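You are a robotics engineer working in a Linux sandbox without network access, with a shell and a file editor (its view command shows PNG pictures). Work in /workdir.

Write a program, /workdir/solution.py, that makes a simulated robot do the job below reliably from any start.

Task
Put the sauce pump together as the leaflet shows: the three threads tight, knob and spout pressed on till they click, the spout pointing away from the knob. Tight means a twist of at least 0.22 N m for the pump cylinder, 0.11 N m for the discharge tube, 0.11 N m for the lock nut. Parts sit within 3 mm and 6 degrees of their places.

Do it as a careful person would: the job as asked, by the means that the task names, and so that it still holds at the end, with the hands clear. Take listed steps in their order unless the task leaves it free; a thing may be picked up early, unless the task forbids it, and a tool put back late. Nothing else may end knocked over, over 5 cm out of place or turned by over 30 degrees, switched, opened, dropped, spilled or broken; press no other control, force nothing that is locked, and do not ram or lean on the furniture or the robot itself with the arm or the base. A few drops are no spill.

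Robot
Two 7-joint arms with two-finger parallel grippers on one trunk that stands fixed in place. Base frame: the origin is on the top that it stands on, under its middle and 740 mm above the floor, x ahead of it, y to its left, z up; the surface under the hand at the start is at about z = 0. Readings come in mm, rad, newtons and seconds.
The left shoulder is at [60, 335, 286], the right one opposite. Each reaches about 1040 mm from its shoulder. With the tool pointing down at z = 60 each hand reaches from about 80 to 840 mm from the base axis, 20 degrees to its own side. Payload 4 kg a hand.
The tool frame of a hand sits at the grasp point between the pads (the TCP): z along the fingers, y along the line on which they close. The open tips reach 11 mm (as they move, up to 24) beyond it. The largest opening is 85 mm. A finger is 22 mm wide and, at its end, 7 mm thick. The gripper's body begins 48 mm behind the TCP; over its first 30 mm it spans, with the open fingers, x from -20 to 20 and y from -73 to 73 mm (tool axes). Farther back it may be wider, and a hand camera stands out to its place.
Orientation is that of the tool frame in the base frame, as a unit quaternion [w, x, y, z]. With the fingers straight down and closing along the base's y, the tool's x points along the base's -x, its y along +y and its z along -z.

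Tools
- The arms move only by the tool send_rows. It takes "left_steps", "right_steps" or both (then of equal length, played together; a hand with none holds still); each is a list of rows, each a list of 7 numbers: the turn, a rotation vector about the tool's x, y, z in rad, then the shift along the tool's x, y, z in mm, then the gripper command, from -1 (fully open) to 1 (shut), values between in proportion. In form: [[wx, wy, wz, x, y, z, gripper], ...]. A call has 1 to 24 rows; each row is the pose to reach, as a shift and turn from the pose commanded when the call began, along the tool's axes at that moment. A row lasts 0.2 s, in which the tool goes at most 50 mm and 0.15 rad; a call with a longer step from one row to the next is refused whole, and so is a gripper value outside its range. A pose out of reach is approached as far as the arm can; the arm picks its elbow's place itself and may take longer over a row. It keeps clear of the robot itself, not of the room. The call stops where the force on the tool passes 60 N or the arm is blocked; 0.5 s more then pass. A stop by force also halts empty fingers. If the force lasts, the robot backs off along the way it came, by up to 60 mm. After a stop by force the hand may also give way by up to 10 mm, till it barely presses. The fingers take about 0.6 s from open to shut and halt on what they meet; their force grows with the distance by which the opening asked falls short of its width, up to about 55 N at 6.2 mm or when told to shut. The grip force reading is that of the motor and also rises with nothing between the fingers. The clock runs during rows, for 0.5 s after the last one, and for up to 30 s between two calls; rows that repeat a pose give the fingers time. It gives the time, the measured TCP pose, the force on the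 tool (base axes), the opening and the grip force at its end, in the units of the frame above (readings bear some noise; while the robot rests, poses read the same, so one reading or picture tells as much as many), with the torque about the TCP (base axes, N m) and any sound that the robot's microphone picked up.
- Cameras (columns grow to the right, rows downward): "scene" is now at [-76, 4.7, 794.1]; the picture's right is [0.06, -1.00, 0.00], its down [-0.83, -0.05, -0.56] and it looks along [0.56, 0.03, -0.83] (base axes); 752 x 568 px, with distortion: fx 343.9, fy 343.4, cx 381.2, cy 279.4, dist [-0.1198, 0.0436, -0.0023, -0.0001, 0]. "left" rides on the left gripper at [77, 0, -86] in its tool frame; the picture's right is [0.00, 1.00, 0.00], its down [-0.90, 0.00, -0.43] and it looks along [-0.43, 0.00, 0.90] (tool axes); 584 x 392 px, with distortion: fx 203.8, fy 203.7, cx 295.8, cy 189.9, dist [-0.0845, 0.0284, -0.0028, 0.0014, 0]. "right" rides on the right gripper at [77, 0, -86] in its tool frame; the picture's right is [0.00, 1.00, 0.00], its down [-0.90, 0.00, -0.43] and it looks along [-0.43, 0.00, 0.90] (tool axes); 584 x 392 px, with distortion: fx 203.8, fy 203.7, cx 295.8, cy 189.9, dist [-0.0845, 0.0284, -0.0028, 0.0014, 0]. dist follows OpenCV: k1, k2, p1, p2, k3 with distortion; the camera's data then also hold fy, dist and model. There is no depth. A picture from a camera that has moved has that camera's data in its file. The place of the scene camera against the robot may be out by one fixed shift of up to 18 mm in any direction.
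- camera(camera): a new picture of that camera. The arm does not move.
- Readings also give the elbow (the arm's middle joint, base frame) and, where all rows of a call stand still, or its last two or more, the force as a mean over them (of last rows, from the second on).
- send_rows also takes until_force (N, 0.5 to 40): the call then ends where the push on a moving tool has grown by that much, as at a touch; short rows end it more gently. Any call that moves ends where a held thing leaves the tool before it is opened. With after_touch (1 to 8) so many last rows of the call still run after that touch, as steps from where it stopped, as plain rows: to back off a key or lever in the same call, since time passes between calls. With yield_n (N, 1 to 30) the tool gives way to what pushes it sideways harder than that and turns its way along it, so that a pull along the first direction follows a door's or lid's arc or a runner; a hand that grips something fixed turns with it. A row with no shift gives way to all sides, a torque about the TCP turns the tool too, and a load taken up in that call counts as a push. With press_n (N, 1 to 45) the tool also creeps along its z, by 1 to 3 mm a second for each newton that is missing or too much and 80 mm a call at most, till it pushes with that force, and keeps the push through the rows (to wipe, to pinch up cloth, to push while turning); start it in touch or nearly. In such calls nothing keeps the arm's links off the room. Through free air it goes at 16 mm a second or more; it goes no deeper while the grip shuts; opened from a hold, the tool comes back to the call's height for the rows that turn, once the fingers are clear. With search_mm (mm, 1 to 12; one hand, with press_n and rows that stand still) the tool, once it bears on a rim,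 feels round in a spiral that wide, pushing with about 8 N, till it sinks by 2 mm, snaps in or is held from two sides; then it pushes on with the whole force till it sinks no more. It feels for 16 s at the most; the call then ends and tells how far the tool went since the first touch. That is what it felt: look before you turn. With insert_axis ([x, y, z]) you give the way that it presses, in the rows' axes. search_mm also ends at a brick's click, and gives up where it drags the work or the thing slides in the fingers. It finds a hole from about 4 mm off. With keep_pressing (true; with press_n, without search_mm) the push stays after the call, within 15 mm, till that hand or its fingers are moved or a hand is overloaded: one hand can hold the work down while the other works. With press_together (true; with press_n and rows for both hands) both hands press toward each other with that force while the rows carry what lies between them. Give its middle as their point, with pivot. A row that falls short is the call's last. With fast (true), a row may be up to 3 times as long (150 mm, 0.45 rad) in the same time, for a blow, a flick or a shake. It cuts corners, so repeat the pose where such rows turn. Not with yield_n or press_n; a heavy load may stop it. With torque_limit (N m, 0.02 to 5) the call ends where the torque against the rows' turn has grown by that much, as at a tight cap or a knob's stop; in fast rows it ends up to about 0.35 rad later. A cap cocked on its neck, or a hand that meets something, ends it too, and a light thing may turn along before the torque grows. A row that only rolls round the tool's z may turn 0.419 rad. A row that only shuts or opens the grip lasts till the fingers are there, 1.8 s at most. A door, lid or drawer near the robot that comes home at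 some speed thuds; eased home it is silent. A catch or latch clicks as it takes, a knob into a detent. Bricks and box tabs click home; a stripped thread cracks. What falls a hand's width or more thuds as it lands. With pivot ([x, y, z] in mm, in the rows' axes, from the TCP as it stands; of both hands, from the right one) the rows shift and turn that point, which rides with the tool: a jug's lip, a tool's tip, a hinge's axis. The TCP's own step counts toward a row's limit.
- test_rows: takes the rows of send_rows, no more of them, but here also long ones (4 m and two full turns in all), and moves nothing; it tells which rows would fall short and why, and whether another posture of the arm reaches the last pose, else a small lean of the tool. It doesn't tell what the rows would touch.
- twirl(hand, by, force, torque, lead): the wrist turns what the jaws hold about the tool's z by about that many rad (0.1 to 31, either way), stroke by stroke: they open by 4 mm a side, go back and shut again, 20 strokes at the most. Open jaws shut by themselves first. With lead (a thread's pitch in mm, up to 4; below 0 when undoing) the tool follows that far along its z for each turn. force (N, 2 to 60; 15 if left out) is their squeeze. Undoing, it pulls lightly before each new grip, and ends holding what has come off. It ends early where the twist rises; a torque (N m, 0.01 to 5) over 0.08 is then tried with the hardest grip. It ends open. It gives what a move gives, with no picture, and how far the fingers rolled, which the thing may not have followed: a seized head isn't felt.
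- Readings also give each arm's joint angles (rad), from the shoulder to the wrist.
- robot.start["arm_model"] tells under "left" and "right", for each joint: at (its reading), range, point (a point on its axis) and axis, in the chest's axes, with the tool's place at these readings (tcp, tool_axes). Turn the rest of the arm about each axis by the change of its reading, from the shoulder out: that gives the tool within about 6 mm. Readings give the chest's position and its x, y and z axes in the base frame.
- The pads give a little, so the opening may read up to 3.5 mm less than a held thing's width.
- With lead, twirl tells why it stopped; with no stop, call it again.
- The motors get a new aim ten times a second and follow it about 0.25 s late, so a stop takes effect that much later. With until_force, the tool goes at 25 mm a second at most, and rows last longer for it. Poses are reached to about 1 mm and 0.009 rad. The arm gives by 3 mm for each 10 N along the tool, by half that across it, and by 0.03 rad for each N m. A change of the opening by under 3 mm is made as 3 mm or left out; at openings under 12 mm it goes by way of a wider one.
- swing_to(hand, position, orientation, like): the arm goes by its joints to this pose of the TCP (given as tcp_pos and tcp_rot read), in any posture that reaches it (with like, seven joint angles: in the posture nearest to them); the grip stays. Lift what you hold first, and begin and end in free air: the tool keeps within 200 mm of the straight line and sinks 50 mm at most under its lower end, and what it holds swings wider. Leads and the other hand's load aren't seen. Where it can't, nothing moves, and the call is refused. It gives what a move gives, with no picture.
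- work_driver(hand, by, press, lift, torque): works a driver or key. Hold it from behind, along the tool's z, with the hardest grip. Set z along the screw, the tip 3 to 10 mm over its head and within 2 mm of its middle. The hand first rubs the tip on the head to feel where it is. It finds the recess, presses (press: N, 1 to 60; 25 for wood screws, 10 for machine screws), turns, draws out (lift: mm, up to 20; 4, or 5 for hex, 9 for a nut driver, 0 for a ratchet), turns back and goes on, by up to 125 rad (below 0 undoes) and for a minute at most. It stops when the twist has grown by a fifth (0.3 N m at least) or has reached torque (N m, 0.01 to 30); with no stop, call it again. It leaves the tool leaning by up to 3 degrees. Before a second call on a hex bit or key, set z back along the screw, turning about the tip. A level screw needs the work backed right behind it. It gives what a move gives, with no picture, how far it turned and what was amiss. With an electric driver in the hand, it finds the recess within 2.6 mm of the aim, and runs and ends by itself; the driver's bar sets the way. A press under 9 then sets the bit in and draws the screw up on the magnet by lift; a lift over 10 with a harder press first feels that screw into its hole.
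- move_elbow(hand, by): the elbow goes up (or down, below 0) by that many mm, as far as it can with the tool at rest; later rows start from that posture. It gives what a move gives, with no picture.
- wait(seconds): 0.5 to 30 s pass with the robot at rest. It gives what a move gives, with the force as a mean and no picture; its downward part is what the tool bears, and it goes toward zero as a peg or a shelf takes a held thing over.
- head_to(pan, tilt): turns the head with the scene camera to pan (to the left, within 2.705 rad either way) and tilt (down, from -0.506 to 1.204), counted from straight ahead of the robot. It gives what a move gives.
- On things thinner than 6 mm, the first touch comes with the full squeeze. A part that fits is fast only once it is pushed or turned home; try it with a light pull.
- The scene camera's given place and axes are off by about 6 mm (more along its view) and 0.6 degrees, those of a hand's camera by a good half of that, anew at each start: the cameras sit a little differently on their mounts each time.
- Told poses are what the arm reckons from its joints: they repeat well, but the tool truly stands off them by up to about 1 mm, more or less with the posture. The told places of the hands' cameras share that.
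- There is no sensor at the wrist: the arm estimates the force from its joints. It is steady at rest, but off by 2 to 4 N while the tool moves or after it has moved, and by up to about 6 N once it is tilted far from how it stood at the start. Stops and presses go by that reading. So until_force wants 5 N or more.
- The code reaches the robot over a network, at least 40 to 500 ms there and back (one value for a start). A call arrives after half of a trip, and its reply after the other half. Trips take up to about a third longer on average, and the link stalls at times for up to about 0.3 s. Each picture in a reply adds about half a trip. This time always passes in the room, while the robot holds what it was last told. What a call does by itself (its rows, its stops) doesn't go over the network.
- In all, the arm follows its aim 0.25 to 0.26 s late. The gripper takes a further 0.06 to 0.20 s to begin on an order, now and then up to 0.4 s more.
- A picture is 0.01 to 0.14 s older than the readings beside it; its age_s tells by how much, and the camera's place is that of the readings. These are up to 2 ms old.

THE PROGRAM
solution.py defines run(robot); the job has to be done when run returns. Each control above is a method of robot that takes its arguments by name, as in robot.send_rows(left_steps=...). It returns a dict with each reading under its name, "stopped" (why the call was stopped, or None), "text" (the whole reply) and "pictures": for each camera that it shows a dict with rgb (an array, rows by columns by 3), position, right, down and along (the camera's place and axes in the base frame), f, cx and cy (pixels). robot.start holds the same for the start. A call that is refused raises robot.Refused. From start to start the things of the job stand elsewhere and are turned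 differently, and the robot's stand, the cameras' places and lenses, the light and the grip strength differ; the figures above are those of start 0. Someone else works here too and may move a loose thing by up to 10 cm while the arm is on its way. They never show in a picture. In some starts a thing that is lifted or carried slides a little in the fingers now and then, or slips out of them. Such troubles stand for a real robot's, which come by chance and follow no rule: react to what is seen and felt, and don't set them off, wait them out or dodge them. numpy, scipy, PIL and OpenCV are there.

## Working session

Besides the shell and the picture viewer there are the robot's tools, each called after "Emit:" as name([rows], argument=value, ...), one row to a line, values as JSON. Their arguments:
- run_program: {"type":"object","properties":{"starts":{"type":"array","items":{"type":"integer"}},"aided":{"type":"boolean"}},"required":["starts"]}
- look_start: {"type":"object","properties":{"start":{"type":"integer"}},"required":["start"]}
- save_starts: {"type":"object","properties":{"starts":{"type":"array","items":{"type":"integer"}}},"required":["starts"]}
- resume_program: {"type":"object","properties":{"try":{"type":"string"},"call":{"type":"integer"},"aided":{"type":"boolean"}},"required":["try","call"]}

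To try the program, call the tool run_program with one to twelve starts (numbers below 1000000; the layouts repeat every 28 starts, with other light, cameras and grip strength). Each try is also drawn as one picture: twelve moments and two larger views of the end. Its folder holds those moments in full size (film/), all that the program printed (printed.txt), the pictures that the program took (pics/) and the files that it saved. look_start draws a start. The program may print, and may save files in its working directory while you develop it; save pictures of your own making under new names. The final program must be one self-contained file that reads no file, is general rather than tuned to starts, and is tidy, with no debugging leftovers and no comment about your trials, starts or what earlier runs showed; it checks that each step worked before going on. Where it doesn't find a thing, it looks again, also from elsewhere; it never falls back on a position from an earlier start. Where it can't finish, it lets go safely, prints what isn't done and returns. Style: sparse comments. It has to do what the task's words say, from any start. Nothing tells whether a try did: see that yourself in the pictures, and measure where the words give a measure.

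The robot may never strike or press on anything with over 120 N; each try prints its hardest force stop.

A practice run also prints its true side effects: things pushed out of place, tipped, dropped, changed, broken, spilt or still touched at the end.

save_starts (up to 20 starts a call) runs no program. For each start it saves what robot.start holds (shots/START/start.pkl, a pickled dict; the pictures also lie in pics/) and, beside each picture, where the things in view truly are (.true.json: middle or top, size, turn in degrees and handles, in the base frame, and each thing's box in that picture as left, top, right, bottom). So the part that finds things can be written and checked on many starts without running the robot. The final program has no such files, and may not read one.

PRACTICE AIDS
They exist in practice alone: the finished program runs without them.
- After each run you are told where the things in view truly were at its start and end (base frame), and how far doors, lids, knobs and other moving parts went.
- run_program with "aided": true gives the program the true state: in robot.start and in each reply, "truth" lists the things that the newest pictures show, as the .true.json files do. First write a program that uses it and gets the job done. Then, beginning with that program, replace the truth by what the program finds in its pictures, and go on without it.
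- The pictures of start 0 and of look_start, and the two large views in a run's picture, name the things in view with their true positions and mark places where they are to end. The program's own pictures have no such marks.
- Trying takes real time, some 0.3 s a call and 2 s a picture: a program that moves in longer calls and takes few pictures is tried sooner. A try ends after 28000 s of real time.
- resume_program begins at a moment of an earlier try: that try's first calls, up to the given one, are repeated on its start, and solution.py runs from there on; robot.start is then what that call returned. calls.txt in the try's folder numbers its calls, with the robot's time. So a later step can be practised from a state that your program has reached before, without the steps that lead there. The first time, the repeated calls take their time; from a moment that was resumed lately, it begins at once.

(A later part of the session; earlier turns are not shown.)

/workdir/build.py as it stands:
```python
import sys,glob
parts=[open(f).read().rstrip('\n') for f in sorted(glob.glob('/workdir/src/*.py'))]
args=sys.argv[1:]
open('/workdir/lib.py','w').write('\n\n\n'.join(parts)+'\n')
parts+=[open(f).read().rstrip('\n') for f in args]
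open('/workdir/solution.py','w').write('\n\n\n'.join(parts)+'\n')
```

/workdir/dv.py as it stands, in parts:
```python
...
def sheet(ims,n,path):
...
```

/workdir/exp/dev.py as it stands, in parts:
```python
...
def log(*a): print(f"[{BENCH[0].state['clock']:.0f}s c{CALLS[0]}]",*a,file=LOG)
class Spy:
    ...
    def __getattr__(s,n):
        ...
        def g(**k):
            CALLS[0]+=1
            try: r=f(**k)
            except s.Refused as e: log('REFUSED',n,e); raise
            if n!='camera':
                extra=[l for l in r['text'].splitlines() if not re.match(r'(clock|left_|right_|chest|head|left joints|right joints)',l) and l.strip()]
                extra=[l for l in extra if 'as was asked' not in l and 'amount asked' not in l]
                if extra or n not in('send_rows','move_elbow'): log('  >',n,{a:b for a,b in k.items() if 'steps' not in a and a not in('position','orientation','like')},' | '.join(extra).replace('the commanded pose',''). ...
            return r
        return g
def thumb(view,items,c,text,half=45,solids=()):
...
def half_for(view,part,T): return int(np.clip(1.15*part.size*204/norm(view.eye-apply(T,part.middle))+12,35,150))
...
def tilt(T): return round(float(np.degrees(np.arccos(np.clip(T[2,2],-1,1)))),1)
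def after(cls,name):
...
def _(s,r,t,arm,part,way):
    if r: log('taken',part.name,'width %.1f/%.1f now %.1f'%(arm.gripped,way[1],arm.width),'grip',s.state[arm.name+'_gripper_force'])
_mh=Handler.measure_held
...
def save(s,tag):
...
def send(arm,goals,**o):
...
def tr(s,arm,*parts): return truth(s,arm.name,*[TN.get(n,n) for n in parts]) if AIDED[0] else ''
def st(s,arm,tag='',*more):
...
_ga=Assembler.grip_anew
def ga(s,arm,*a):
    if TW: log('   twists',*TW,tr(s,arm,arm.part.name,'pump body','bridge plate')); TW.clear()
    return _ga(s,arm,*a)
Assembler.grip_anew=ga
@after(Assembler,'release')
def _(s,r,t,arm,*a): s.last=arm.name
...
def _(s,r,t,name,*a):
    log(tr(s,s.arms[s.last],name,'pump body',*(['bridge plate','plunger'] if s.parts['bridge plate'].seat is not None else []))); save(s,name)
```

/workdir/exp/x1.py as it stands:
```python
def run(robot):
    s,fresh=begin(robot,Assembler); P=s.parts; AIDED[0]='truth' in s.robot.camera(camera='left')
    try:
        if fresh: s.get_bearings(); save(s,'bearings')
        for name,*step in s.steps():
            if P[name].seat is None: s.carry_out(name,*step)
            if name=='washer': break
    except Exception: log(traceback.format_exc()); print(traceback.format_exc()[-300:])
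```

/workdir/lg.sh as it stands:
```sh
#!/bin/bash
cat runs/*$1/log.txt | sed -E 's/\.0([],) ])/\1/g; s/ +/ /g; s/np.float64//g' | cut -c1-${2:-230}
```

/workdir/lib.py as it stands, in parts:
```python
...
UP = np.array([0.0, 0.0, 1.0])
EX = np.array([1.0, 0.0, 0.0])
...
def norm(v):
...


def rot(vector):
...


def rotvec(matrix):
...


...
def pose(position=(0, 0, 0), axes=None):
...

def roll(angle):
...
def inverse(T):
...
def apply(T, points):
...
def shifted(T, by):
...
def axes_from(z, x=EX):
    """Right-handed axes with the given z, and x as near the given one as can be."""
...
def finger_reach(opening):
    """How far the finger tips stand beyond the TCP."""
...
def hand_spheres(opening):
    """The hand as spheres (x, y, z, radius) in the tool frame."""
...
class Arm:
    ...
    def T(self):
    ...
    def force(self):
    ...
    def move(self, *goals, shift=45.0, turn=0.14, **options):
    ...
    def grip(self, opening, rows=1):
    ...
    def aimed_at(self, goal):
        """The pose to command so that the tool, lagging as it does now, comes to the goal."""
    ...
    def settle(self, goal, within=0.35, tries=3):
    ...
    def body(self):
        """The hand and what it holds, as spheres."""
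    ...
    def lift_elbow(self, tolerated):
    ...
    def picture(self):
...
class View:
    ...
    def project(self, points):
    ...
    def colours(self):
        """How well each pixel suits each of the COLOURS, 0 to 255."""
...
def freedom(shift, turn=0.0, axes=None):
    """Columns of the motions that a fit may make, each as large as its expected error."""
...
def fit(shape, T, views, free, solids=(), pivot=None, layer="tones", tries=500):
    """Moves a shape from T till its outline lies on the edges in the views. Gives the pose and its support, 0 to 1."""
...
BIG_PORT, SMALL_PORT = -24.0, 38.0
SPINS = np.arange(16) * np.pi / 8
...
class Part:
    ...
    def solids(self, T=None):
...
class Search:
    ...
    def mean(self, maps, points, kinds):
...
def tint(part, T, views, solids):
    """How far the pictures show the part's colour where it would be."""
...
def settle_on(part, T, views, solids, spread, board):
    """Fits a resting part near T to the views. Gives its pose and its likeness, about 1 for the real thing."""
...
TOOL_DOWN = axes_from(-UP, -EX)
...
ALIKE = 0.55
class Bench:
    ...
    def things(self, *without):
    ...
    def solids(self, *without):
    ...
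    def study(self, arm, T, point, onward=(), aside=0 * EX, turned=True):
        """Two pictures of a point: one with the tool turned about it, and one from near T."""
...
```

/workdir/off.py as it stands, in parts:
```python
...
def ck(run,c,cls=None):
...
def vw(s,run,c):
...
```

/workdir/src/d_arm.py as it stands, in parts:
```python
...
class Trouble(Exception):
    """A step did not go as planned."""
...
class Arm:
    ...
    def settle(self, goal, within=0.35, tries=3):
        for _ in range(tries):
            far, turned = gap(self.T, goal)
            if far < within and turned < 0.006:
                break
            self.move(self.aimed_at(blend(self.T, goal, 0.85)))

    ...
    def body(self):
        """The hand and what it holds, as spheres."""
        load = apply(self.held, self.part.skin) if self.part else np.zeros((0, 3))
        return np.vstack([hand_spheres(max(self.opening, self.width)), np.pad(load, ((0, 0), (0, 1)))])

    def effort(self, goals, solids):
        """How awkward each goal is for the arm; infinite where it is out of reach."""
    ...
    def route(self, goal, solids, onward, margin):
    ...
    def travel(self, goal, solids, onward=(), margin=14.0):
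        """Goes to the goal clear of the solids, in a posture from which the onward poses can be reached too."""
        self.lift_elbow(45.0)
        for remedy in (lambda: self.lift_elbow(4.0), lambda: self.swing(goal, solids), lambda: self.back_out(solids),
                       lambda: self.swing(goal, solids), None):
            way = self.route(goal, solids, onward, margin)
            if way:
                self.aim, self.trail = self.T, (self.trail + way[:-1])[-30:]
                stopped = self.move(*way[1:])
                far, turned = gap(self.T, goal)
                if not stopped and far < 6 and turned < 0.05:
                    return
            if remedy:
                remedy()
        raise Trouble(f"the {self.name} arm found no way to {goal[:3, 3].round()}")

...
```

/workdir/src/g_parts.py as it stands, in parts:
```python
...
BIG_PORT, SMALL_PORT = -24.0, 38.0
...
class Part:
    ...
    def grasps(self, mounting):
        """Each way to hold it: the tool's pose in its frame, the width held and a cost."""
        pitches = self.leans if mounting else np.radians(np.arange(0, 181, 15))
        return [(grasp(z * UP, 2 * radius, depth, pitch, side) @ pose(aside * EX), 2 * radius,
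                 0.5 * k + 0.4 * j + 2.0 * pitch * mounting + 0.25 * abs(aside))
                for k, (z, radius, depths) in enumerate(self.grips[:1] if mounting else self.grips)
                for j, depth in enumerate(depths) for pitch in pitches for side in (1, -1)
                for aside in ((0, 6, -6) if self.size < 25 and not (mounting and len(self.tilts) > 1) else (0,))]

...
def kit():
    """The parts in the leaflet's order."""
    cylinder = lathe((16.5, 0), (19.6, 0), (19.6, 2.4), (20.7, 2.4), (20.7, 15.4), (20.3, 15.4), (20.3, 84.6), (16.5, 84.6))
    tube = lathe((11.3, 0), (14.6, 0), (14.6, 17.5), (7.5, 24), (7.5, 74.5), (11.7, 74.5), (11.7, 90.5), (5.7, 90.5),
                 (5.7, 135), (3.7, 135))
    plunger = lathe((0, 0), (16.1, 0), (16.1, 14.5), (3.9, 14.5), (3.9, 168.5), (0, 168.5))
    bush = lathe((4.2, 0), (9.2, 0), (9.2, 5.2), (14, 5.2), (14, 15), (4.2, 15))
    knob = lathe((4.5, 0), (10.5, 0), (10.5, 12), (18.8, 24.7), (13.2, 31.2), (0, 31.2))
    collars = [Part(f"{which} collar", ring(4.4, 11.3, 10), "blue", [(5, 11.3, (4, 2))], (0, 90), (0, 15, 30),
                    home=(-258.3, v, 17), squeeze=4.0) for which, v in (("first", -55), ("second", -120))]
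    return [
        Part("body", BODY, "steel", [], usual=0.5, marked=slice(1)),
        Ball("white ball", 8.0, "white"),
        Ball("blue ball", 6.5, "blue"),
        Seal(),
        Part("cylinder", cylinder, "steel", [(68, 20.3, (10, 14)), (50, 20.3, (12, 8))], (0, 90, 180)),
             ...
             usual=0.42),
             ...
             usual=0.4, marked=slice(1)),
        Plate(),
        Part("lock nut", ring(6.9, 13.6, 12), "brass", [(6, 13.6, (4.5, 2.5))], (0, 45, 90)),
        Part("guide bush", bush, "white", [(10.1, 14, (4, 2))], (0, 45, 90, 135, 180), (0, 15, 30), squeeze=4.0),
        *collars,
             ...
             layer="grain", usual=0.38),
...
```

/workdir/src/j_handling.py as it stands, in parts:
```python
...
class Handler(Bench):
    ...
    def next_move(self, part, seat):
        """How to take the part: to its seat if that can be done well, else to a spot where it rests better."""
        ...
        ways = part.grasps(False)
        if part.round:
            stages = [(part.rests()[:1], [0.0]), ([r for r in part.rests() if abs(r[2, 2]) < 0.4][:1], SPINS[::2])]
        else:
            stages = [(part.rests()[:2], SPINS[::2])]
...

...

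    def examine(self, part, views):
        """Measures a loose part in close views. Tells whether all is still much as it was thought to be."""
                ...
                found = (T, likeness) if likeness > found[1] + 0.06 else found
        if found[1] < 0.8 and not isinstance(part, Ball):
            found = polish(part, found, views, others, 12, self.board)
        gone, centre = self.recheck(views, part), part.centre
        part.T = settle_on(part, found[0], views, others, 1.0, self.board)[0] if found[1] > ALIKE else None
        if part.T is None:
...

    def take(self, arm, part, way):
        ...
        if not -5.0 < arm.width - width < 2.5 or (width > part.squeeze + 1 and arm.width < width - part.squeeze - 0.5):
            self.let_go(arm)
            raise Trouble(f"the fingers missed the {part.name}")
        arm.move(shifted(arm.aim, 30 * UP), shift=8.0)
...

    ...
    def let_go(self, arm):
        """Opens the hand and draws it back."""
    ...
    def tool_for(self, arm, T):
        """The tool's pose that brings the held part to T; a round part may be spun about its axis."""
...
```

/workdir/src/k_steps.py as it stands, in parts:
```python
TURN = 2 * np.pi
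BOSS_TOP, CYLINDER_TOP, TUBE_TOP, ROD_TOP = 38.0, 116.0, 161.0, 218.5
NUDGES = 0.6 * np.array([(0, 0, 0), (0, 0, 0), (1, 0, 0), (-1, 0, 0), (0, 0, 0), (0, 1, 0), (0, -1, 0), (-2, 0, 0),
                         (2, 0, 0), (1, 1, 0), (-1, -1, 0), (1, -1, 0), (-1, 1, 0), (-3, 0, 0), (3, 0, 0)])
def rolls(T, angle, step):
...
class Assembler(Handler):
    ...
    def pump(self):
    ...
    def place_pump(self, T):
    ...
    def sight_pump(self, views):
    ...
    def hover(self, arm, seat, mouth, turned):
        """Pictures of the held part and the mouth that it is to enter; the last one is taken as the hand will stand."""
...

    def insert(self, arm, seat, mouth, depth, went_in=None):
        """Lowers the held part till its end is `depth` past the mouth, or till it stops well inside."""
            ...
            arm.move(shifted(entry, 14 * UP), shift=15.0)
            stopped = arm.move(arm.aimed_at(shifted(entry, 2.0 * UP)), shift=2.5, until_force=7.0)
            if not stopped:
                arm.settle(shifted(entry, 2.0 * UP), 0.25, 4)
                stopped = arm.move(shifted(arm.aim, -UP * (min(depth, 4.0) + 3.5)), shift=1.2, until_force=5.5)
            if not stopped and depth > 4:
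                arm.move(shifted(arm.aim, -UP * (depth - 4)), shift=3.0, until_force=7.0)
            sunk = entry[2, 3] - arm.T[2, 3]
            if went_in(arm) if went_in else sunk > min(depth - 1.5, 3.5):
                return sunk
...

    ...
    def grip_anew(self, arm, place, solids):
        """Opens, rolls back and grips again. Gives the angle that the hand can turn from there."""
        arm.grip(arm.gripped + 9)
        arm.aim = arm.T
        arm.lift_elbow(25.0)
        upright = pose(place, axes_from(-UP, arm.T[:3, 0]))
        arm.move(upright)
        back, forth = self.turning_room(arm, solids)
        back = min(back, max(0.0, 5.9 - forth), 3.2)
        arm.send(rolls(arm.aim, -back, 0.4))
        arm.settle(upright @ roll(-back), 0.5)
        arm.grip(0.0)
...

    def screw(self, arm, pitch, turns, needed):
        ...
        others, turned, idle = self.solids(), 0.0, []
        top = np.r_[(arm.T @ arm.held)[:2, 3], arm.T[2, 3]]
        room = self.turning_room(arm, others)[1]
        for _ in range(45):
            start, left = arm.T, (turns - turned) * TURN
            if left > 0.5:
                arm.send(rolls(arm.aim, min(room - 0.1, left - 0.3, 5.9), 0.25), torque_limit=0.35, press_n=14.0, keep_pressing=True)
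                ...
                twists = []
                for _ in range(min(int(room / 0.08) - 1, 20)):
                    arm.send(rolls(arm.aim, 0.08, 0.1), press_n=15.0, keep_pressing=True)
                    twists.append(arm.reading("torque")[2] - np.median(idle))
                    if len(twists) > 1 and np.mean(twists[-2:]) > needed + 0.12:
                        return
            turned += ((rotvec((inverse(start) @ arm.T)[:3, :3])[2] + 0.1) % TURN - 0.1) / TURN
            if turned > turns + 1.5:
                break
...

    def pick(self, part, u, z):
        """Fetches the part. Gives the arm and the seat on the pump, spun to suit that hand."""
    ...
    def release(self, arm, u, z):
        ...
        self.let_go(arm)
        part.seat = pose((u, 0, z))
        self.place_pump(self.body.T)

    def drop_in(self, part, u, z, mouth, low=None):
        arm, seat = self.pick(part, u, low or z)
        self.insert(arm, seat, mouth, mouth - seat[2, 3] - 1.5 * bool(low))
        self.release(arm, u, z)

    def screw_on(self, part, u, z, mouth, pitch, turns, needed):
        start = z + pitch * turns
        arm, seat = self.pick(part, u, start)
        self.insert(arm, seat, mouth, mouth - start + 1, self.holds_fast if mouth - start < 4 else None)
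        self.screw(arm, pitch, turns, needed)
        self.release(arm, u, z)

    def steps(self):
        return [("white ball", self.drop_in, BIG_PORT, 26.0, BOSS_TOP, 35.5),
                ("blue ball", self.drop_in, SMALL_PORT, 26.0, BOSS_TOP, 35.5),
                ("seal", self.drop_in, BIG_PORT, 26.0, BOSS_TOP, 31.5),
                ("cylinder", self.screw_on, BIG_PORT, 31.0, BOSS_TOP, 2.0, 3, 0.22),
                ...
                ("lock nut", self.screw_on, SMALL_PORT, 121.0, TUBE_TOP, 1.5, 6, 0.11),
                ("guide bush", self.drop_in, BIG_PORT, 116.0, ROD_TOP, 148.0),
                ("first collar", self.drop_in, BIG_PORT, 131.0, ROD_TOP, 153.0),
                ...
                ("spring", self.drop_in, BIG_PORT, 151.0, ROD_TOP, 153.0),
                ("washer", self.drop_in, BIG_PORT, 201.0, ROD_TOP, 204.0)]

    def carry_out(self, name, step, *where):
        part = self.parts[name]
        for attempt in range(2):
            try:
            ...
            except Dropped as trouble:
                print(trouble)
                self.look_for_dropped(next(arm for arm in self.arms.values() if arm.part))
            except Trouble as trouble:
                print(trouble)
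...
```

```bash
cd /workdir && python3 - <<'E'
def rep(p,a,b):
    s=open(p).read(); assert a in s,(p,a); open(p,'w').write(s.replace(a,b))
rep('src/k_steps.py','''        arm.grip(arm.gripped + 9)
        arm.aim = arm.T
        arm.lift_elbow(25.0)
        upright = pose(place, axes_from(-UP, arm.T[:3, 0]))
        arm.move(upright)
''','''        arm.grip(arm.gripped + 9)
        arm.aim = arm.T
        upright = pose(place, axes_from(-UP, arm.T[:3, 0]))
        arm.move(shifted(upright, 3 * UP))
        arm.lift_elbow(40.0)
''')
rep('src/k_steps.py','''        arm.settle(upright @ roll(-back), 0.5)''','''        arm.move(arm.aimed_at(upright @ roll(-back)))
        arm.settle(upright @ roll(-back), 0.6, 2)''')
rep('src/k_steps.py','''            start, left = arm.T, (turns - turned) * TURN
''','''            start, left, tight = arm.T, (turns - turned) * TURN, False
''')
rep('src/k_steps.py','''                    if len(twists) > 1 and np.mean(twists[-2:]) > needed + 0.12:
                        return
            turned += ((rotvec((inverse(start) @ arm.T)[:3, :3])[2] + 0.1) % TURN - 0.1) / TURN
''','''                    tight = len(twists) > 1 and np.mean(twists[-2:]) > needed + 0.12
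                    if tight:
                        break
            turned += ((rotvec((inverse(start) @ arm.T)[:3, :3])[2] + 0.1) % TURN - 0.1) / TURN
            arm.move(shifted(arm.aim, UP * max(0.0, arm.force[2]) / 2.8))
            if tight:
                return
''')
rep('src/k_steps.py',"top = np.r_[(arm.T @ arm.held)[:2, 3], arm.T[2, 3]]","top = np.r_[(arm.T @ arm.held)[:2, 3], arm.T[2, 3] + 1]")
rep('src/g_parts.py',"[(6, 13.6, (4.5, 2.5))]","[(6, 13.6, (3.5, 2))]")
rep('exp/dev.py',"    return _ga(s,arm,*a)","    st(s,arm,'   unloaded',tr(s,arm,'bridge plate') if arm.part.name=='lock nut' else ''); return _ga(s,arm,*a)")
rep('exp/dev.py',"    if r: log('taken'","    if r: log('taken'")
rep('exp/x1.py',"name=='washer'","name=='guide bush'")
E
python3 build.py exp/dev.py exp/x1.py; python3 -c "import solution"; rm -f log.txt
```

```text
(no output)
```

Emit:
resume_program(try="037_start8", call=362, aided=true)

```text
start 8: the program ran to its end; ended at 1541 s after 436 calls; force stops 0; side effects: none; picture: runs/042_start8/film.png
truly, at the start (base frame, mm): large valve ball middle [386.0, 27.0, 20.0], turned 72.0 degrees; cylinder seal middle [651.0, -28.0, 23.0], turned 135.0 degrees; plunger middle [610.0, -267.0, 96.0], turned 67.0 degrees; bridge plate middle [435.0, 230.0, 24.0], turned 135.0 degrees; guide bush middle [642.0, 41.0, 20.0], turned -141.0 degrees; gauging collar middle [752.0, -108.0, 22.0], turned 135.0 degrees; gauging collar middle [706.0, -154.0, 22.0], turned 135.0 degrees; return spring middle [358.0, -1.0, 37.0], turned 37.0 degrees; spring washer middle [516.0, 106.0, 24.0], turned 135.0 degrees; pump cylinder middle [772.0, -51.0, 33.0], turned -140.0 degrees; discharge tube middle [487.0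, -130.0, 23.0], turned -84.0 degrees; lock nut middle [385.0, 156.0, 18.0], turned -30.0 degrees; pump knob middle [274.0, 277.0, 16.0], turned -16.0 degrees; pump spout middle [553.0, 14.0, 21.0], turned 164.0 degrees; sauce pump leaflet middle [318.0, -220.0, 133.0], turned 140.0 degrees; pump body middle [484.0, -10.0, 25.0], turned 135.0 degrees
truly, at the end (base frame, mm): cylinder seal middle [508.0, -27.0, 28.0], turned 106.0 degrees; plunger middle [508.0, -26.0, 134.0], turned 50.0 degrees; bridge plate middle [494.0, -7.0, 119.0], turned 122.0 degrees; guide bush middle [508.0, -26.0, 128.0], turned 180.0 degrees; gauging collar middle [753.0, -108.0, 22.0], turned 135.0 degrees; gauging collar middle [707.0, -154.0, 22.0], turned 135.0 degrees; return spring middle [359.0, -1.0, 37.0], turned 37.0 degrees; spring washer middle [517.0, 106.0, 24.0], turned 135.0 degrees; pump cylinder middle [508.0, -27.0, 73.0], turned 167.0 degrees; discharge tube middle [474.0, 25.0, 94.0], turned -61.0 degrees; lock nut middle [474.0, 25.0, 127.0], turned -48.0 degrees; pump knob middle [274.0, 277.0, 16.0], turned -16.0 degrees; pump spout middle [554.0, 14.0, 21.0], turned 164.0 degrees; pump body middle [495.0, -7.0, 25.0], turned 123.0 degrees; pump drying board middle [517.0, 21.0, 13.0], turned 135.0 degrees; sauce pump leaflet middle [318.0, -220.0, 133.0], turned 140.0 degrees
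checkpoint (5.193933818400087, '/workdir/runs/037_start8/ck_362.pkl')
the lock nut slipped from the fingers
the guide bush slipped from the fingers
```

```bash
cd /workdir; ./lg.sh 042_start8 260 | grep -v -E "unloaded|press rows" | cut -c1-260 | head -50; ./lg.sh 042_start8 200 | grep unloaded | awk 'NR%3==1' | cut -c1-150
```

```text
[822s c363] plan lock nut 0.4s right final w 27.2 pitch 0 tool tilt 1 -> 0 from [188.4 -47. 18.5] t 0.9
[833s c368] examine lock nut 0.6s True [188. -47.1 18.4] t 2.4 like 0.85 th [0, 1]
[847s c374] taken lock nut width 28.0/27.2 now 28 grip 41.5
[847s c375] > send_rows {} stopped in row 3 (right hand): the held thing left the tool; 
[849s c375] ! insert the lock nut slipped from the fingers
[869s c385] search 1.6s 3 views; missing []
[869s c385] plan lock nut 0.3s left final w 27.2 pitch 0 tool tilt 1 -> 0 from [186.2 -45.5 18.9] t 1.4
[881s c390] examine lock nut 0.5s True [186.3 -45.7 19. ] t 1 like 0.87 th [2, 3]
[893s c396] taken lock nut width 27.7/27.2 now 27.7 grip 40.8
[902s c400] held lock nut 0.56 d [-1.89 0.73 0.02] [ 0. -0.3 0. ] end [-1.53 0.68 25.73] th 4
[902s c400] pump 0.4s 0.64 [-2.2 -9.7 0. ] -10.9 [5, 6]
[902s c400] mouth off (tool) [-0.29 0.37 0. ] [7]
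[913s c408] down: end [ 37.3 -0. 155.8] F [-3.2 -2.5 1. ] [('lock nut', [35, -17, 160.8], -39, 1, [155, 167])]
[917s c410] down: end [ 37.3 -0.1 131. ] F [-1.2 -3.7 5.3] [('lock nut', [35, -17, 135.8], -38, 0, [130, 142])]
[1423s c731] twists 0.02 0.1 0.11 0.06 0.12 0.03 0.12 w26.9 0.14 0.05 -0.13 0.03 0.04 -0.03 w26.3 0.06 0.18 0.1 [('ge plate', [-5.3, -9.2, 118.8], 123, 0, [116, 121]), ('lock nut', [32.1, -17, 126.8], -41, 0, [121, 133]), ('ump body', [-5.3, -9.2, 24.8], 123, 
[1441s c746] twists 0.18 0.18 0.18 0.35 0.52 [('ge plate', [-4.6, -8.4, 118.8], 122, 0, [116, 121]), ('lock nut', [32.1, -17, 126.8], -48, 0, [121, 133]), ('ump body', [-5.3, -9.2, 24.8], 123, 0, [12, 38])]
[1446s c749] [('plunger', [-28, -4.9, 133.8], 50, 0, [50, 218]), ('ge plate', [-4.6, -8.4, 118.8], 122, 0, [116, 121]), ('lock nut', [32.1, -17, 126.8], -48, 0, [121, 133]), ('ump body', [-5.3, -9.2, 24.8], 123, 0, [12, 38])]
[1446s c749] === checkpoint lock nut
[1446s c749] plan guide bush 0.8s left final w 28 pitch 0 tool tilt 0 -> 0 from [ -74.9 -148.4 20.1] t 0.5
[1461s c755] examine guide bush 0.7s True [ -76. -149. 21.3] t 0.1 like 1.18 th [8, 9]
[1471s c761] > send_rows {} stopped in row 4 (left hand): the held thing left the tool; 
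[1473s c761] ! take the guide bush slipped from the fingers
[1486s c770] search 1.7s 3 views; missing []
[1486s c770] plan guide bush 0.7s left final w 28 pitch 0 tool tilt 6 -> 0 from [ -76.7 -147.9 20.8] t 6.0
[1498s c775] examine guide bush 0.7s True [ -76.5 -148.8 21. ] t 0.5 like 1.23 th [10, 11]
[1510s c781] taken guide bush width 28.0/28 now 28 grip 20.0
[1518s c785] held guide bush 0.46 d [-1.74 0.91 0.02] [-0.1 0. -0. ] end [-1.78 0.89 32.38] th 12
[1518s c785] pump 0.4s 0.59 [-4.7 -9.7 0. ] -13 [13, 14]
[1518s c785] mouth off (tool) [ 1.4 -0.8 -0. ] [15]
[1530s c793] down: end [-24.2 -1.1 212.3] F [-1.4 -1. -0.7] [('ide bush', [-28, -6.3, 217.8], 174, 1, [211, 226])]
[1536s c795] down: end [-23.8 -1.2 147.4] F [-1. 0. 0.] [('ide bush', [-28, -6.3, 153.8], 174, 1, [146, 161])]
[1540s c798] [('plunger', [-28, -4.9, 133.8], 50, 0, [50, 218]), ('ge plate', [-4.6, -8.4, 118.8], 122, 0, [116, 121]), ('ide bush', [-28, -4.9, 127.8], 180, 5, [119, 137]), ('ump body', [-5.3, -9.2, 24.8], 123, 0, [12, 38])]
[1540s c798] === checkpoint guide bush
[921s c413] unloaded tcp [ 35.8 -17.9 156.5] yaw 61.8 t0.4 F [-2.8 -1.4 6.8] w 27.7 [('ge plate', [-1.8, -9.9, 118.8], 124, 0, [116, 121])]
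[961s c439] unloaded tcp [ 34.5 -16.5 156.7] yaw 67.3 t0.5 F [-0.4 1.1 4.6] w 28 [('ge plate', [-1.8, -9.9, 118.8], 124, 0, [116, 121])]
[1015s c472] unloaded tcp [ 34.5 -16.6 154.6] yaw 67.8 t0.4 F [-1.1 0.2 4.8] w 26.9 [('ge plate', [-2.5, -9.2, 118.8], 124, 0, [116, 121])]
[1067s c505] unloaded tcp [ 34.3 -17.5 154.7] yaw 68.2 t0.4 F [-2.4 -1.8 5. ] w 27.7 [('ge plate', [-2.5, -9.2, 118.8], 124, 0, [116, 121])]
[1118s c537] unloaded tcp [ 34.2 -17.6 153.3] yaw 68 t0 F [-1. -0.9 6.4] w 26.9 [('ge plate', [-3.2, -9.9, 118.8], 124, 0, [116, 121])]
[1165s c566] unloaded tcp [ 33.8 -17.1 153.2] yaw 67.6 t0.5 F [-1.7 -1.1 3.8] w 26.9 [('ge plate', [-3.2, -9.9, 118.8], 124, 0, [116, 121])]
[1219s c599] unloaded tcp [ 33.6 -17.3 150.1] yaw 67.3 t0.3 F [ 0.2 -3.4 5. ] w 26.9 [('ge plate', [-3.9, -9.2, 118.8], 123, 0, [116, 121])]
[1270s c630] unloaded tcp [ 33.7 -18.4 150.6] yaw 66.7 t0.2 F [0.9 0.9 4.7] w 27.7 [('ge plate', [-3.9, -9.2, 118.8], 123, 0, [116, 121])]
[1321s c662] unloaded tcp [ 33.4 -17.4 148.5] yaw 67.2 t0.2 F [-0.7 -2.7 4.1] w 26.9 [('ge plate', [-3.9, -9.2, 118.8], 124, 0, [116, 121])]
[1373s c694] unloaded tcp [ 33.5 -18.3 149. ] yaw 68.2 t0.3 F [-1.1 0.9 5.2] w 26.9 [('ge plate', [-3.9, -9.2, 118.8], 124, 0, [116, 121])]
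```

```bash
cd /workdir && python3 - <<'E'
def rep(p,a,b):
    s=open(p).read(); assert a in s,(p,a); open(p,'w').write(s.replace(a,b))
K='src/k_steps.py'
rep(K,'''    def insert(self, arm, seat, mouth, depth, went_in=None):''','''    def probe(self, arm, entry, depth):
        """Lowers the held part gently from just over the entry pose. Gives how far it got below that."""
        stopped = arm.move(arm.aimed_at(shifted(entry, 2.0 * UP)), shift=2.5, until_force=7.0)
        if not stopped:
            arm.settle(shifted(entry, 2.0 * UP), 0.25, 4)
            stopped = arm.move(shifted(arm.aim, -UP * (min(depth, 4.0) + 3.5)), shift=1.2, until_force=5.5)
        if not stopped and depth > 4:
            arm.move(shifted(arm.aim, -UP * (depth - 4)), shift=3.0, until_force=7.0)
        return entry[2, 3] - arm.T[2, 3]

    def insert(self, arm, seat, mouth, depth, went_in=None):''')
rep(K,'''            stopped = arm.move(arm.aimed_at(shifted(entry, 2.0 * UP)), shift=2.5, until_force=7.0)
            if not stopped:
                arm.settle(shifted(entry, 2.0 * UP), 0.25, 4)
                stopped = arm.move(shifted(arm.aim, -UP * (min(depth, 4.0) + 3.5)), shift=1.2, until_force=5.5)
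            if not stopped and depth > 4:
                arm.move(shifted(arm.aim, -UP * (depth - 4)), shift=3.0, until_force=7.0)
            sunk = entry[2, 3] - arm.T[2, 3]
''','''            sunk = self.probe(arm, entry, depth)
''')
rep(K,'''        part.seat = pose((u, 0, z))
        self.place_pump(self.body.T)
''','''        part.seat = pose((u, 0, z))
        self.place_pump(self.body.T)
        self.inspect(arm, part)

    def inspect(self, arm, part):
        """Looks at a part on the pump. Gives how far it is over its seat, and its likeness."""
        top = apply(part.T, UP * part.height)
        views = self.study(arm, pose(top + 45 * UP, axes_from(-UP, arm.T[:3, 0])), top, aside=-25 * EX)
        seat, part.seat, part.T = part.seat, None, None
        self.sight_pump(views)
        others, found = self.things(part), []
        for rise in (0.0, 4.0, 9.0):
            T, support = fit(part.shape, shifted(self.body.T @ seat, rise * UP), views, freedom((0.6, 0.6, 1.5), (0.02, 0.02, 0.02)),
                             others, layer=part.layer, tries=150)
            found.append((support / part.usual - 0.01 * rise, T[2, 3] - (self.body.T @ seat)[2, 3], tint(part, T, views, others), T))
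        part.seat = seat
        self.place_pump(self.body.T)
        return max(found, key=lambda f: f[0]), views
''')
rep(K,'''    def screw_on(self''','''    def seat_bush(self, part, u, z):
        """Takes the bush down the rod and steers its narrow end into the plate's hole."""
        arm, seat = self.pick(part, u, z + 3)
        self.insert(arm, seat, ROD_TOP, ROD_TOP - z - 15)
        plate, view = self.parts["bridge plate"], arm.picture()
        T, _ = fit(plate.shape, plate.T, [view], freedom((1, 1, 0), (0, 0, 0.015)), self.things(plate))
        hole = apply(T, (u, 0, plate.height))
        for nudge in NUDGES[1:]:
            entry = self.tool_for(arm, pose(hole + 1.5 * T[:3, :3] @ nudge, (self.body.T @ seat)[:3, :3]))
            if self.probe(arm, entry, 2.0) > 1.8:
                break
            arm.move(shifted(arm.T, 3 * UP))
        self.release(arm, u, z)

    def screw_on(self''')
rep(K,'''("guide bush", self.drop_in, BIG_PORT, 116.0, ROD_TOP, 148.0)''','''("guide bush", self.seat_bush, BIG_PORT, 116.0)''')
rep('src/g_parts.py',"[(10.1, 14, (4, 2))], (0, 45, 90, 135, 180), (0, 15, 30), squeeze=4.0)","[(10.1, 14, (4, 2, 1))], (0, 45, 90, 135, 180), (25, 32), squeeze=4.0)")
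rep('src/g_parts.py',"if self.size < 25 and not (mounting and len(self.tilts) > 1) else (0,))]","if self.size < 25 and (pitch or not mounting or len(self.tilts) == 1) else (0,))]")
rep('src/j_handling.py','''        if part.round:
            part.T = part.T @ pose(axes=axes_from(UP, part.T[:3, :3].T @ before[:3, 0]))
''','''        part.T = self.levelled(part)
        if part.round:
            part.T = part.T @ pose(axes=axes_from(UP, part.T[:3, :3].T @ before[:3, 0]))
''')
rep('src/j_handling.py','''    def examine(self, part, views):''','''    def levelled(self, part):
        """The part's pose, set level on what bears it if it plainly stands there."""
        if part.T[2, 2] < 0.995:
            return part.T
        T = pose(axes=axes_from(UP, part.T[:3, 0]))
        T = shifted(T, part.centre - apply(T, part.middle))
        at_home = part.home is not None and norm(T[:3, 3] - (self.board @ part.home)[:3, 3]) < 4
        space = T[2, 3] - (self.board @ part.home)[2, 3] if at_home else hover(part, T, self.board)
        return shifted(T, -space * UP) if abs(space) < 2.5 else part.T

    def examine(self, part, views):''')
rep('exp/dev.py',"@after(Assembler,'release')","""@after(Assembler,'inspect')
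def _(s,r,t,arm,part):
    (like,dz,ti,T),V=r; log(f'inspect {part.name} like {like:.2f} dz {dz:.1f} tint {ti:.2f} t',tilt(T),[thumb(v,[(part.shape,T)],apply(T,part.middle),'is '+part.name,half_for(v,part,T)) for v in V])
@after(Assembler,'release')""")
rep('exp/x1.py',"name=='guide bush'","name=='washer'")
E
python3 build.py exp/dev.py exp/x1.py; cat > t_p.py <<'E'
from off import *
s=ck('042_start8',749); s.state={**s.state}
p=s.parts['guide bush']; r,f=s.next_move(p,s.body.T@pose((BIG_PORT,0,119)))
print(r[0].name,r[1],f)
E
python3 t_p.py
```

```text
left (array([[ 0.91, -0.  , -0.42,  9.56],
       [-0.  , -1.  ,  0.  ,  0.  ],
       [-0.42,  0.  , -0.91, 30.61],
       [ 0.  ,  0.  ,  0.  ,  1.  ]]), 28, np.float64(1.672664625997165)) True
```

Emit:
resume_program(try="042_start8", call=749, aided=true)

```text
start 8: the program ran to its end; ended at 1467 s after 1 calls; force stops 0; side effects: none; picture: runs/043_start8/film.png
truly, at the start (base frame, mm): large valve ball middle [386.0, 27.0, 20.0], turned 72.0 degrees; cylinder seal middle [651.0, -28.0, 23.0], turned 135.0 degrees; plunger middle [610.0, -267.0, 96.0], turned 67.0 degrees; bridge plate middle [435.0, 230.0, 24.0], turned 135.0 degrees; guide bush middle [642.0, 41.0, 20.0], turned -141.0 degrees; gauging collar middle [752.0, -108.0, 22.0], turned 135.0 degrees; gauging collar middle [706.0, -154.0, 22.0], turned 135.0 degrees; return spring middle [358.0, -1.0, 37.0], turned 37.0 degrees; spring washer middle [516.0, 106.0, 24.0], turned 135.0 degrees; pump cylinder middle [772.0, -51.0, 33.0], turned -140.0 degrees; discharge tube middle [487.0, -130.0, 23.0], turned -84.0 degrees; lock nut middle [385.0, 156.0, 18.0], turned -30.0 degrees; pump knob middle [274.0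, 277.0, 16.0], turned -16.0 degrees; pump spout middle [553.0, 14.0, 21.0], turned 164.0 degrees; sauce pump leaflet middle [318.0, -220.0, 133.0], turned 140.0 degrees; pump body middle [484.0, -10.0, 25.0], turned 135.0 degrees
truly, at the end (base frame, mm): cylinder seal middle [547.0, -48.0, 28.0], turned 93.0 degrees; plunger middle [547.0, -48.0, 134.0], turned 32.0 degrees; bridge plate middle [542.0, -25.0, 119.0], turned 115.0 degrees; guide bush middle [644.0, 41.0, 20.0], turned -141.0 degrees; gauging collar middle [754.0, -108.0, 22.0], turned 135.0 degrees; gauging collar middle [708.0, -154.0, 22.0], turned 135.0 degrees; return spring middle [360.0, -1.0, 37.0], turned 37.0 degrees; spring washer middle [519.0, 107.0, 24.0], turned 135.0 degrees; pump cylinder middle [546.0, -48.0, 73.0], turned 154.0 degrees; discharge tube middle [525.0, 10.0, 94.0], turned -74.0 degrees; lock nut middle [434.0, -15.0, 18.0], turned -171.0 degrees; pump knob middle [274.0, 277.0, 16.0], turned -16.0 degrees; pump spout middle [571.0, 27.0, 22.0], turned 127.0 degrees; pump drying board middle [519.0, 22.0, 13.0], turned 135.0 degrees; pump body middle [538.0, -26.0, 25.0], turned 110.0 degrees; sauce pump leaflet middle [318.0, -220.0, 133.0], turned 140.0 degrees
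checkpoint (619.2526794485173, '/workdir/runs/041_start8/ck_709.pkl')
```

```bash
cd /workdir; ./lg.sh 040_start1 200 | grep -v circle | sed -n '13,22p'; cat > t_a.py <<'E'
from off import *
import os
run='040_start1'; s=ck(run,92); ids=sorted(int(os.path.basename(f)[:-4]) for f in glob.glob(f'runs/{run}/vw/*.pkl'))
p=s.parts['white ball']; ims=[]
V=[vw(s,run,i) for i in ids if 92<i<=104]
for v in V:
    x,y=np.int32(v.project(p.centre)); im=cv2.copyMakeBorder(v.rgb[...,::-1],60,60,60,60,0)[y+20:y+100,x+20:x+100]; ims.append(cv2.resize(im,(320,320),interpolation=cv2.INTER_CUBIC))
    c=cv2.copyMakeBorder(v.colours[...,2].copy(),60,60,60,60,0)[y+20:y+100,x+20:x+100]; ims.append(cv2.cvtColor(cv2.resize(c,(320,320)),8))
T,l=settle_on(p,p.T,V[:2],s.things(p),3.,s.board); print(l,apply(T,p.middle),tint(p,T,V[:2],s.things(p)),fit(p.shape,T,V[:2],freedom(1.))[1])
sheet(ims,4,'v/a.png')
E
python3 t_a.py
```

```text
[272s c130] search 4.1s 10 views; missing ['white ball']
[302s c143] > swing_to {'hand': 'right'} 
[334s c157] search 4.2s 9 views; missing []
[334s c157] examine white ball 14.4s False [-261.5 -195.2 8. ] t 30.2 like 0.55 th [0, 1]
[334s c157] ! next_move no hand can take the white ball
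[334s c157] ! next_move no hand can take the white ball
[334s c157] ! next_move no hand can take the white ball
[334s c157] ! next_move no hand can take the white ball
[334s c157] ! next_move no hand can take the white ball
[334s c157] ! carry_out the white ball could not be mounted
0.48889007600210543 [808.96 -54.96   7.88] 0.6480095068330362 0.4081383799402466
```

View /workdir/v/a.png

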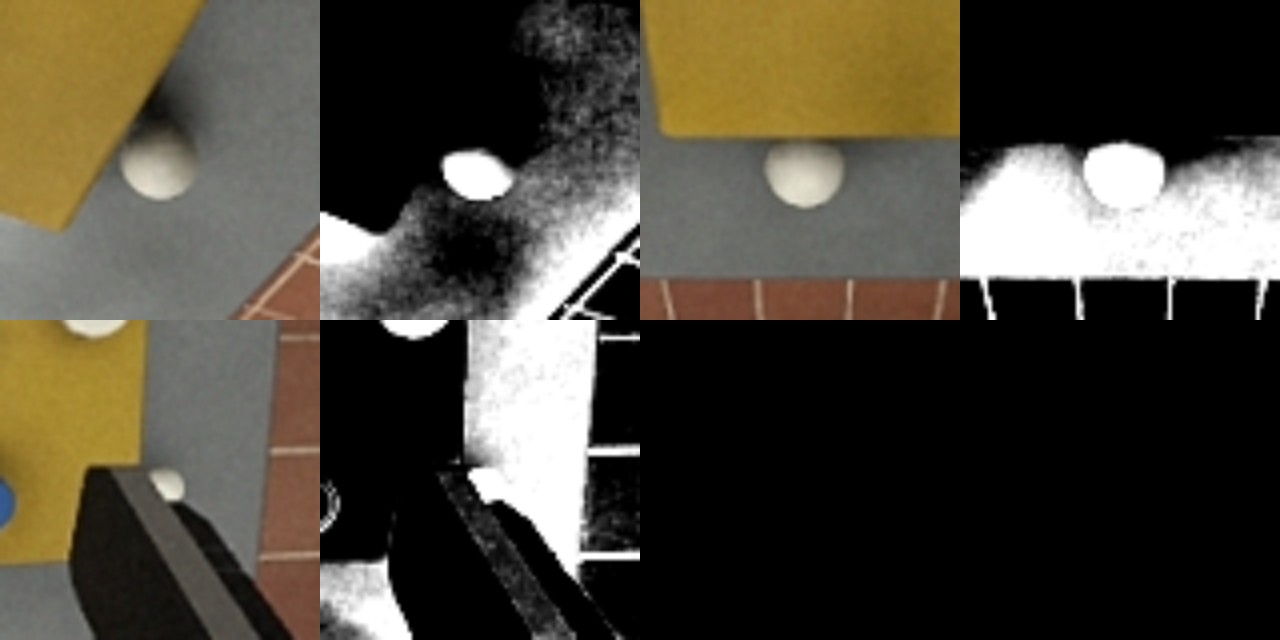

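```bash
cd /workdir && python3 - <<'E'
def rep(p,a,b):
    s=open(p).read(); assert a in s,(p,a); open(p,'w').write(s.replace(a,b))
K='src/k_steps.py'; J='src/j_handling.py'
rep('src/h_search.py',"    for _ in range(tries):\n        T = found[0]","    for _ in range(0 if isinstance(part, Ball) else tries):\n        T = found[0]")
rep(J,"if found[1] < 0.8 and not isinstance(part, Ball):","if found[1] < 0.8:")
rep(J,"if found[1] > ALIKE else None","if found[1] > ALIKE - 0.13 else None")
rep(J,'''            self.let_go(arm)
            raise Trouble(f"the fingers missed the {part.name}")''','''            self.let_go(arm)
            raise Trouble(f"the fingers missed the {part.name}")''')
rep('src/d_arm.py',"            way = self.route(goal, solids, onward, margin)\n","            way = self.route(goal, solids, onward, margin) or self.route(goal, solids, onward, 3.0)\n")
rep('src/d_arm.py',"        return np.vstack([hand_spheres(max(self.opening, self.width)), np.pad(load, ((0, 0), (0, 1)))])","        return np.vstack([hand_spheres(max(self.opening, self.width)), np.pad(load, ((0, 0), (0, 1)), constant_values=2.0)])")
rep(K,'''    def steps(self):''','''    def push(self, arm, lowest, limit):
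        """Pushes down by small steps till something clicks, or to the height or the force given. Tells whether it clicked."""
        self.heard.clear()
        while arm.T[2, 3] > lowest and arm.force[2] < limit and not any("click" in sound for sound in self.heard):
            if arm.move(shifted(arm.aim, -2.0 * UP), shift=1.0):
                break
        arm.move(shifted(arm.aim, UP * max(0.0, arm.force[2]) / 2.8), shift=4.0)
        return any("click" in sound for sound in self.heard)

    def press_on(self, part, u, z, mouth):
        arm, seat = self.pick(part, u, z)
        self.insert(arm, seat, mouth, mouth - z, lambda a: (a.T @ a.held)[2, 3] < mouth - 1.5)
        clicked = self.push(arm, self.tool_for(arm, self.body.T @ seat)[2, 3] - 3, 22.0)
        self.release(arm, u, z)
        if not clicked:
            self.press_home(arm, part)

    def press_home(self, arm, part):
        opening, height = (0.0, part.height) if part.round else (12.5, 24.0)
        arm.grip(opening if part.round else 30.0)
        tips = apply(part.T, UP * height)
        tools = np.array([pose(tips + UP * finger_reach(opening), self.body.T[:3, :3] @ rot(UP * turn) @ TOOL_DOWN)
                          for turn in (SPINS if part.round else (0, np.pi))])
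        tool = tools[np.argmin(arm.effort(tools, self.solids()))]
        arm.travel(shifted(tool, 45 * UP), self.solids(), [tool])
        arm.move(arm.aimed_at(shifted(tool, 20 * UP)))
        arm.settle(shifted(tool, 20 * UP))
        arm.grip(opening)
        arm.move(shifted(arm.aim, -22 * UP), shift=2.0, until_force=7.0)
        self.push(arm, tool[2, 3] - 4, 50.0)
        arm.grip(30.0)
        arm.move(shifted(arm.aim, 45 * UP))
        self.inspect(arm, part)

    def steps(self):''')
rep(K,'''ROD_TOP, 204.0)]''','''ROD_TOP, 204.0),
                ("knob", self.press_on, BIG_PORT, 206.5, ROD_TOP),
                ("spout", self.press_on, SMALL_PORT, 143.0, TUBE_TOP)]''')
rep(K,"for attempt in range(2):","for attempt in range(3):")
rep(K,"                print(trouble)\n                break\n","                print(trouble)\n")
rep(K,'''min(int(room / 0.08) - 1, 20)):
                    arm.send(rolls(arm.aim, 0.08, 0.1)''','''min(int(room / 0.045) - 2, 30)):
                    arm.send(rolls(arm.aim, 0.045, 0.1)''')
rep('exp/dev.py',"    return r\nArm.move=mv","    if o.get('shift')==1.0: log('   push z %.1f'%arm.T[2,3],'F',arm.force,'w',arm.width,tr(arm.rig,arm,'knob','spout') if int(arm.force[2])%2 else '')\n    return r\nArm.move=mv")
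rep('exp/dev.py',"st(s,arm,'   unloaded',tr(s,arm,'bridge plate') if arm.part.name=='lock nut' else ''); return _ga","return _ga")
rep('exp/dev.py',"log(tr(s,s.arms[s.last],name,'pump body',*(['bridge plate','plunger'] if s.parts['bridge plate'].seat is not None else []))); save(s,name)","log(tr(s,s.arms[s.last],name,'pump body',*(['bridge plate','plunger'] if name in('lock nut','guide bush','spout') else []))); save(s,name)")
rep('exp/x1.py',"\n            if name=='washer': break","")
E
python3 build.py exp/dev.py exp/x1.py; python3 -c "import solution"; rm -f log.txt; cat exp/x1.py
```

```text
def run(robot):
    s,fresh=begin(robot,Assembler); P=s.parts; AIDED[0]='truth' in s.robot.camera(camera='left')
    try:
        if fresh: s.get_bearings(); save(s,'bearings')
        for name,*step in s.steps():
            if P[name].seat is None: s.carry_out(name,*step)
    except Exception: log(traceback.format_exc()); print(traceback.format_exc()[-300:])
```

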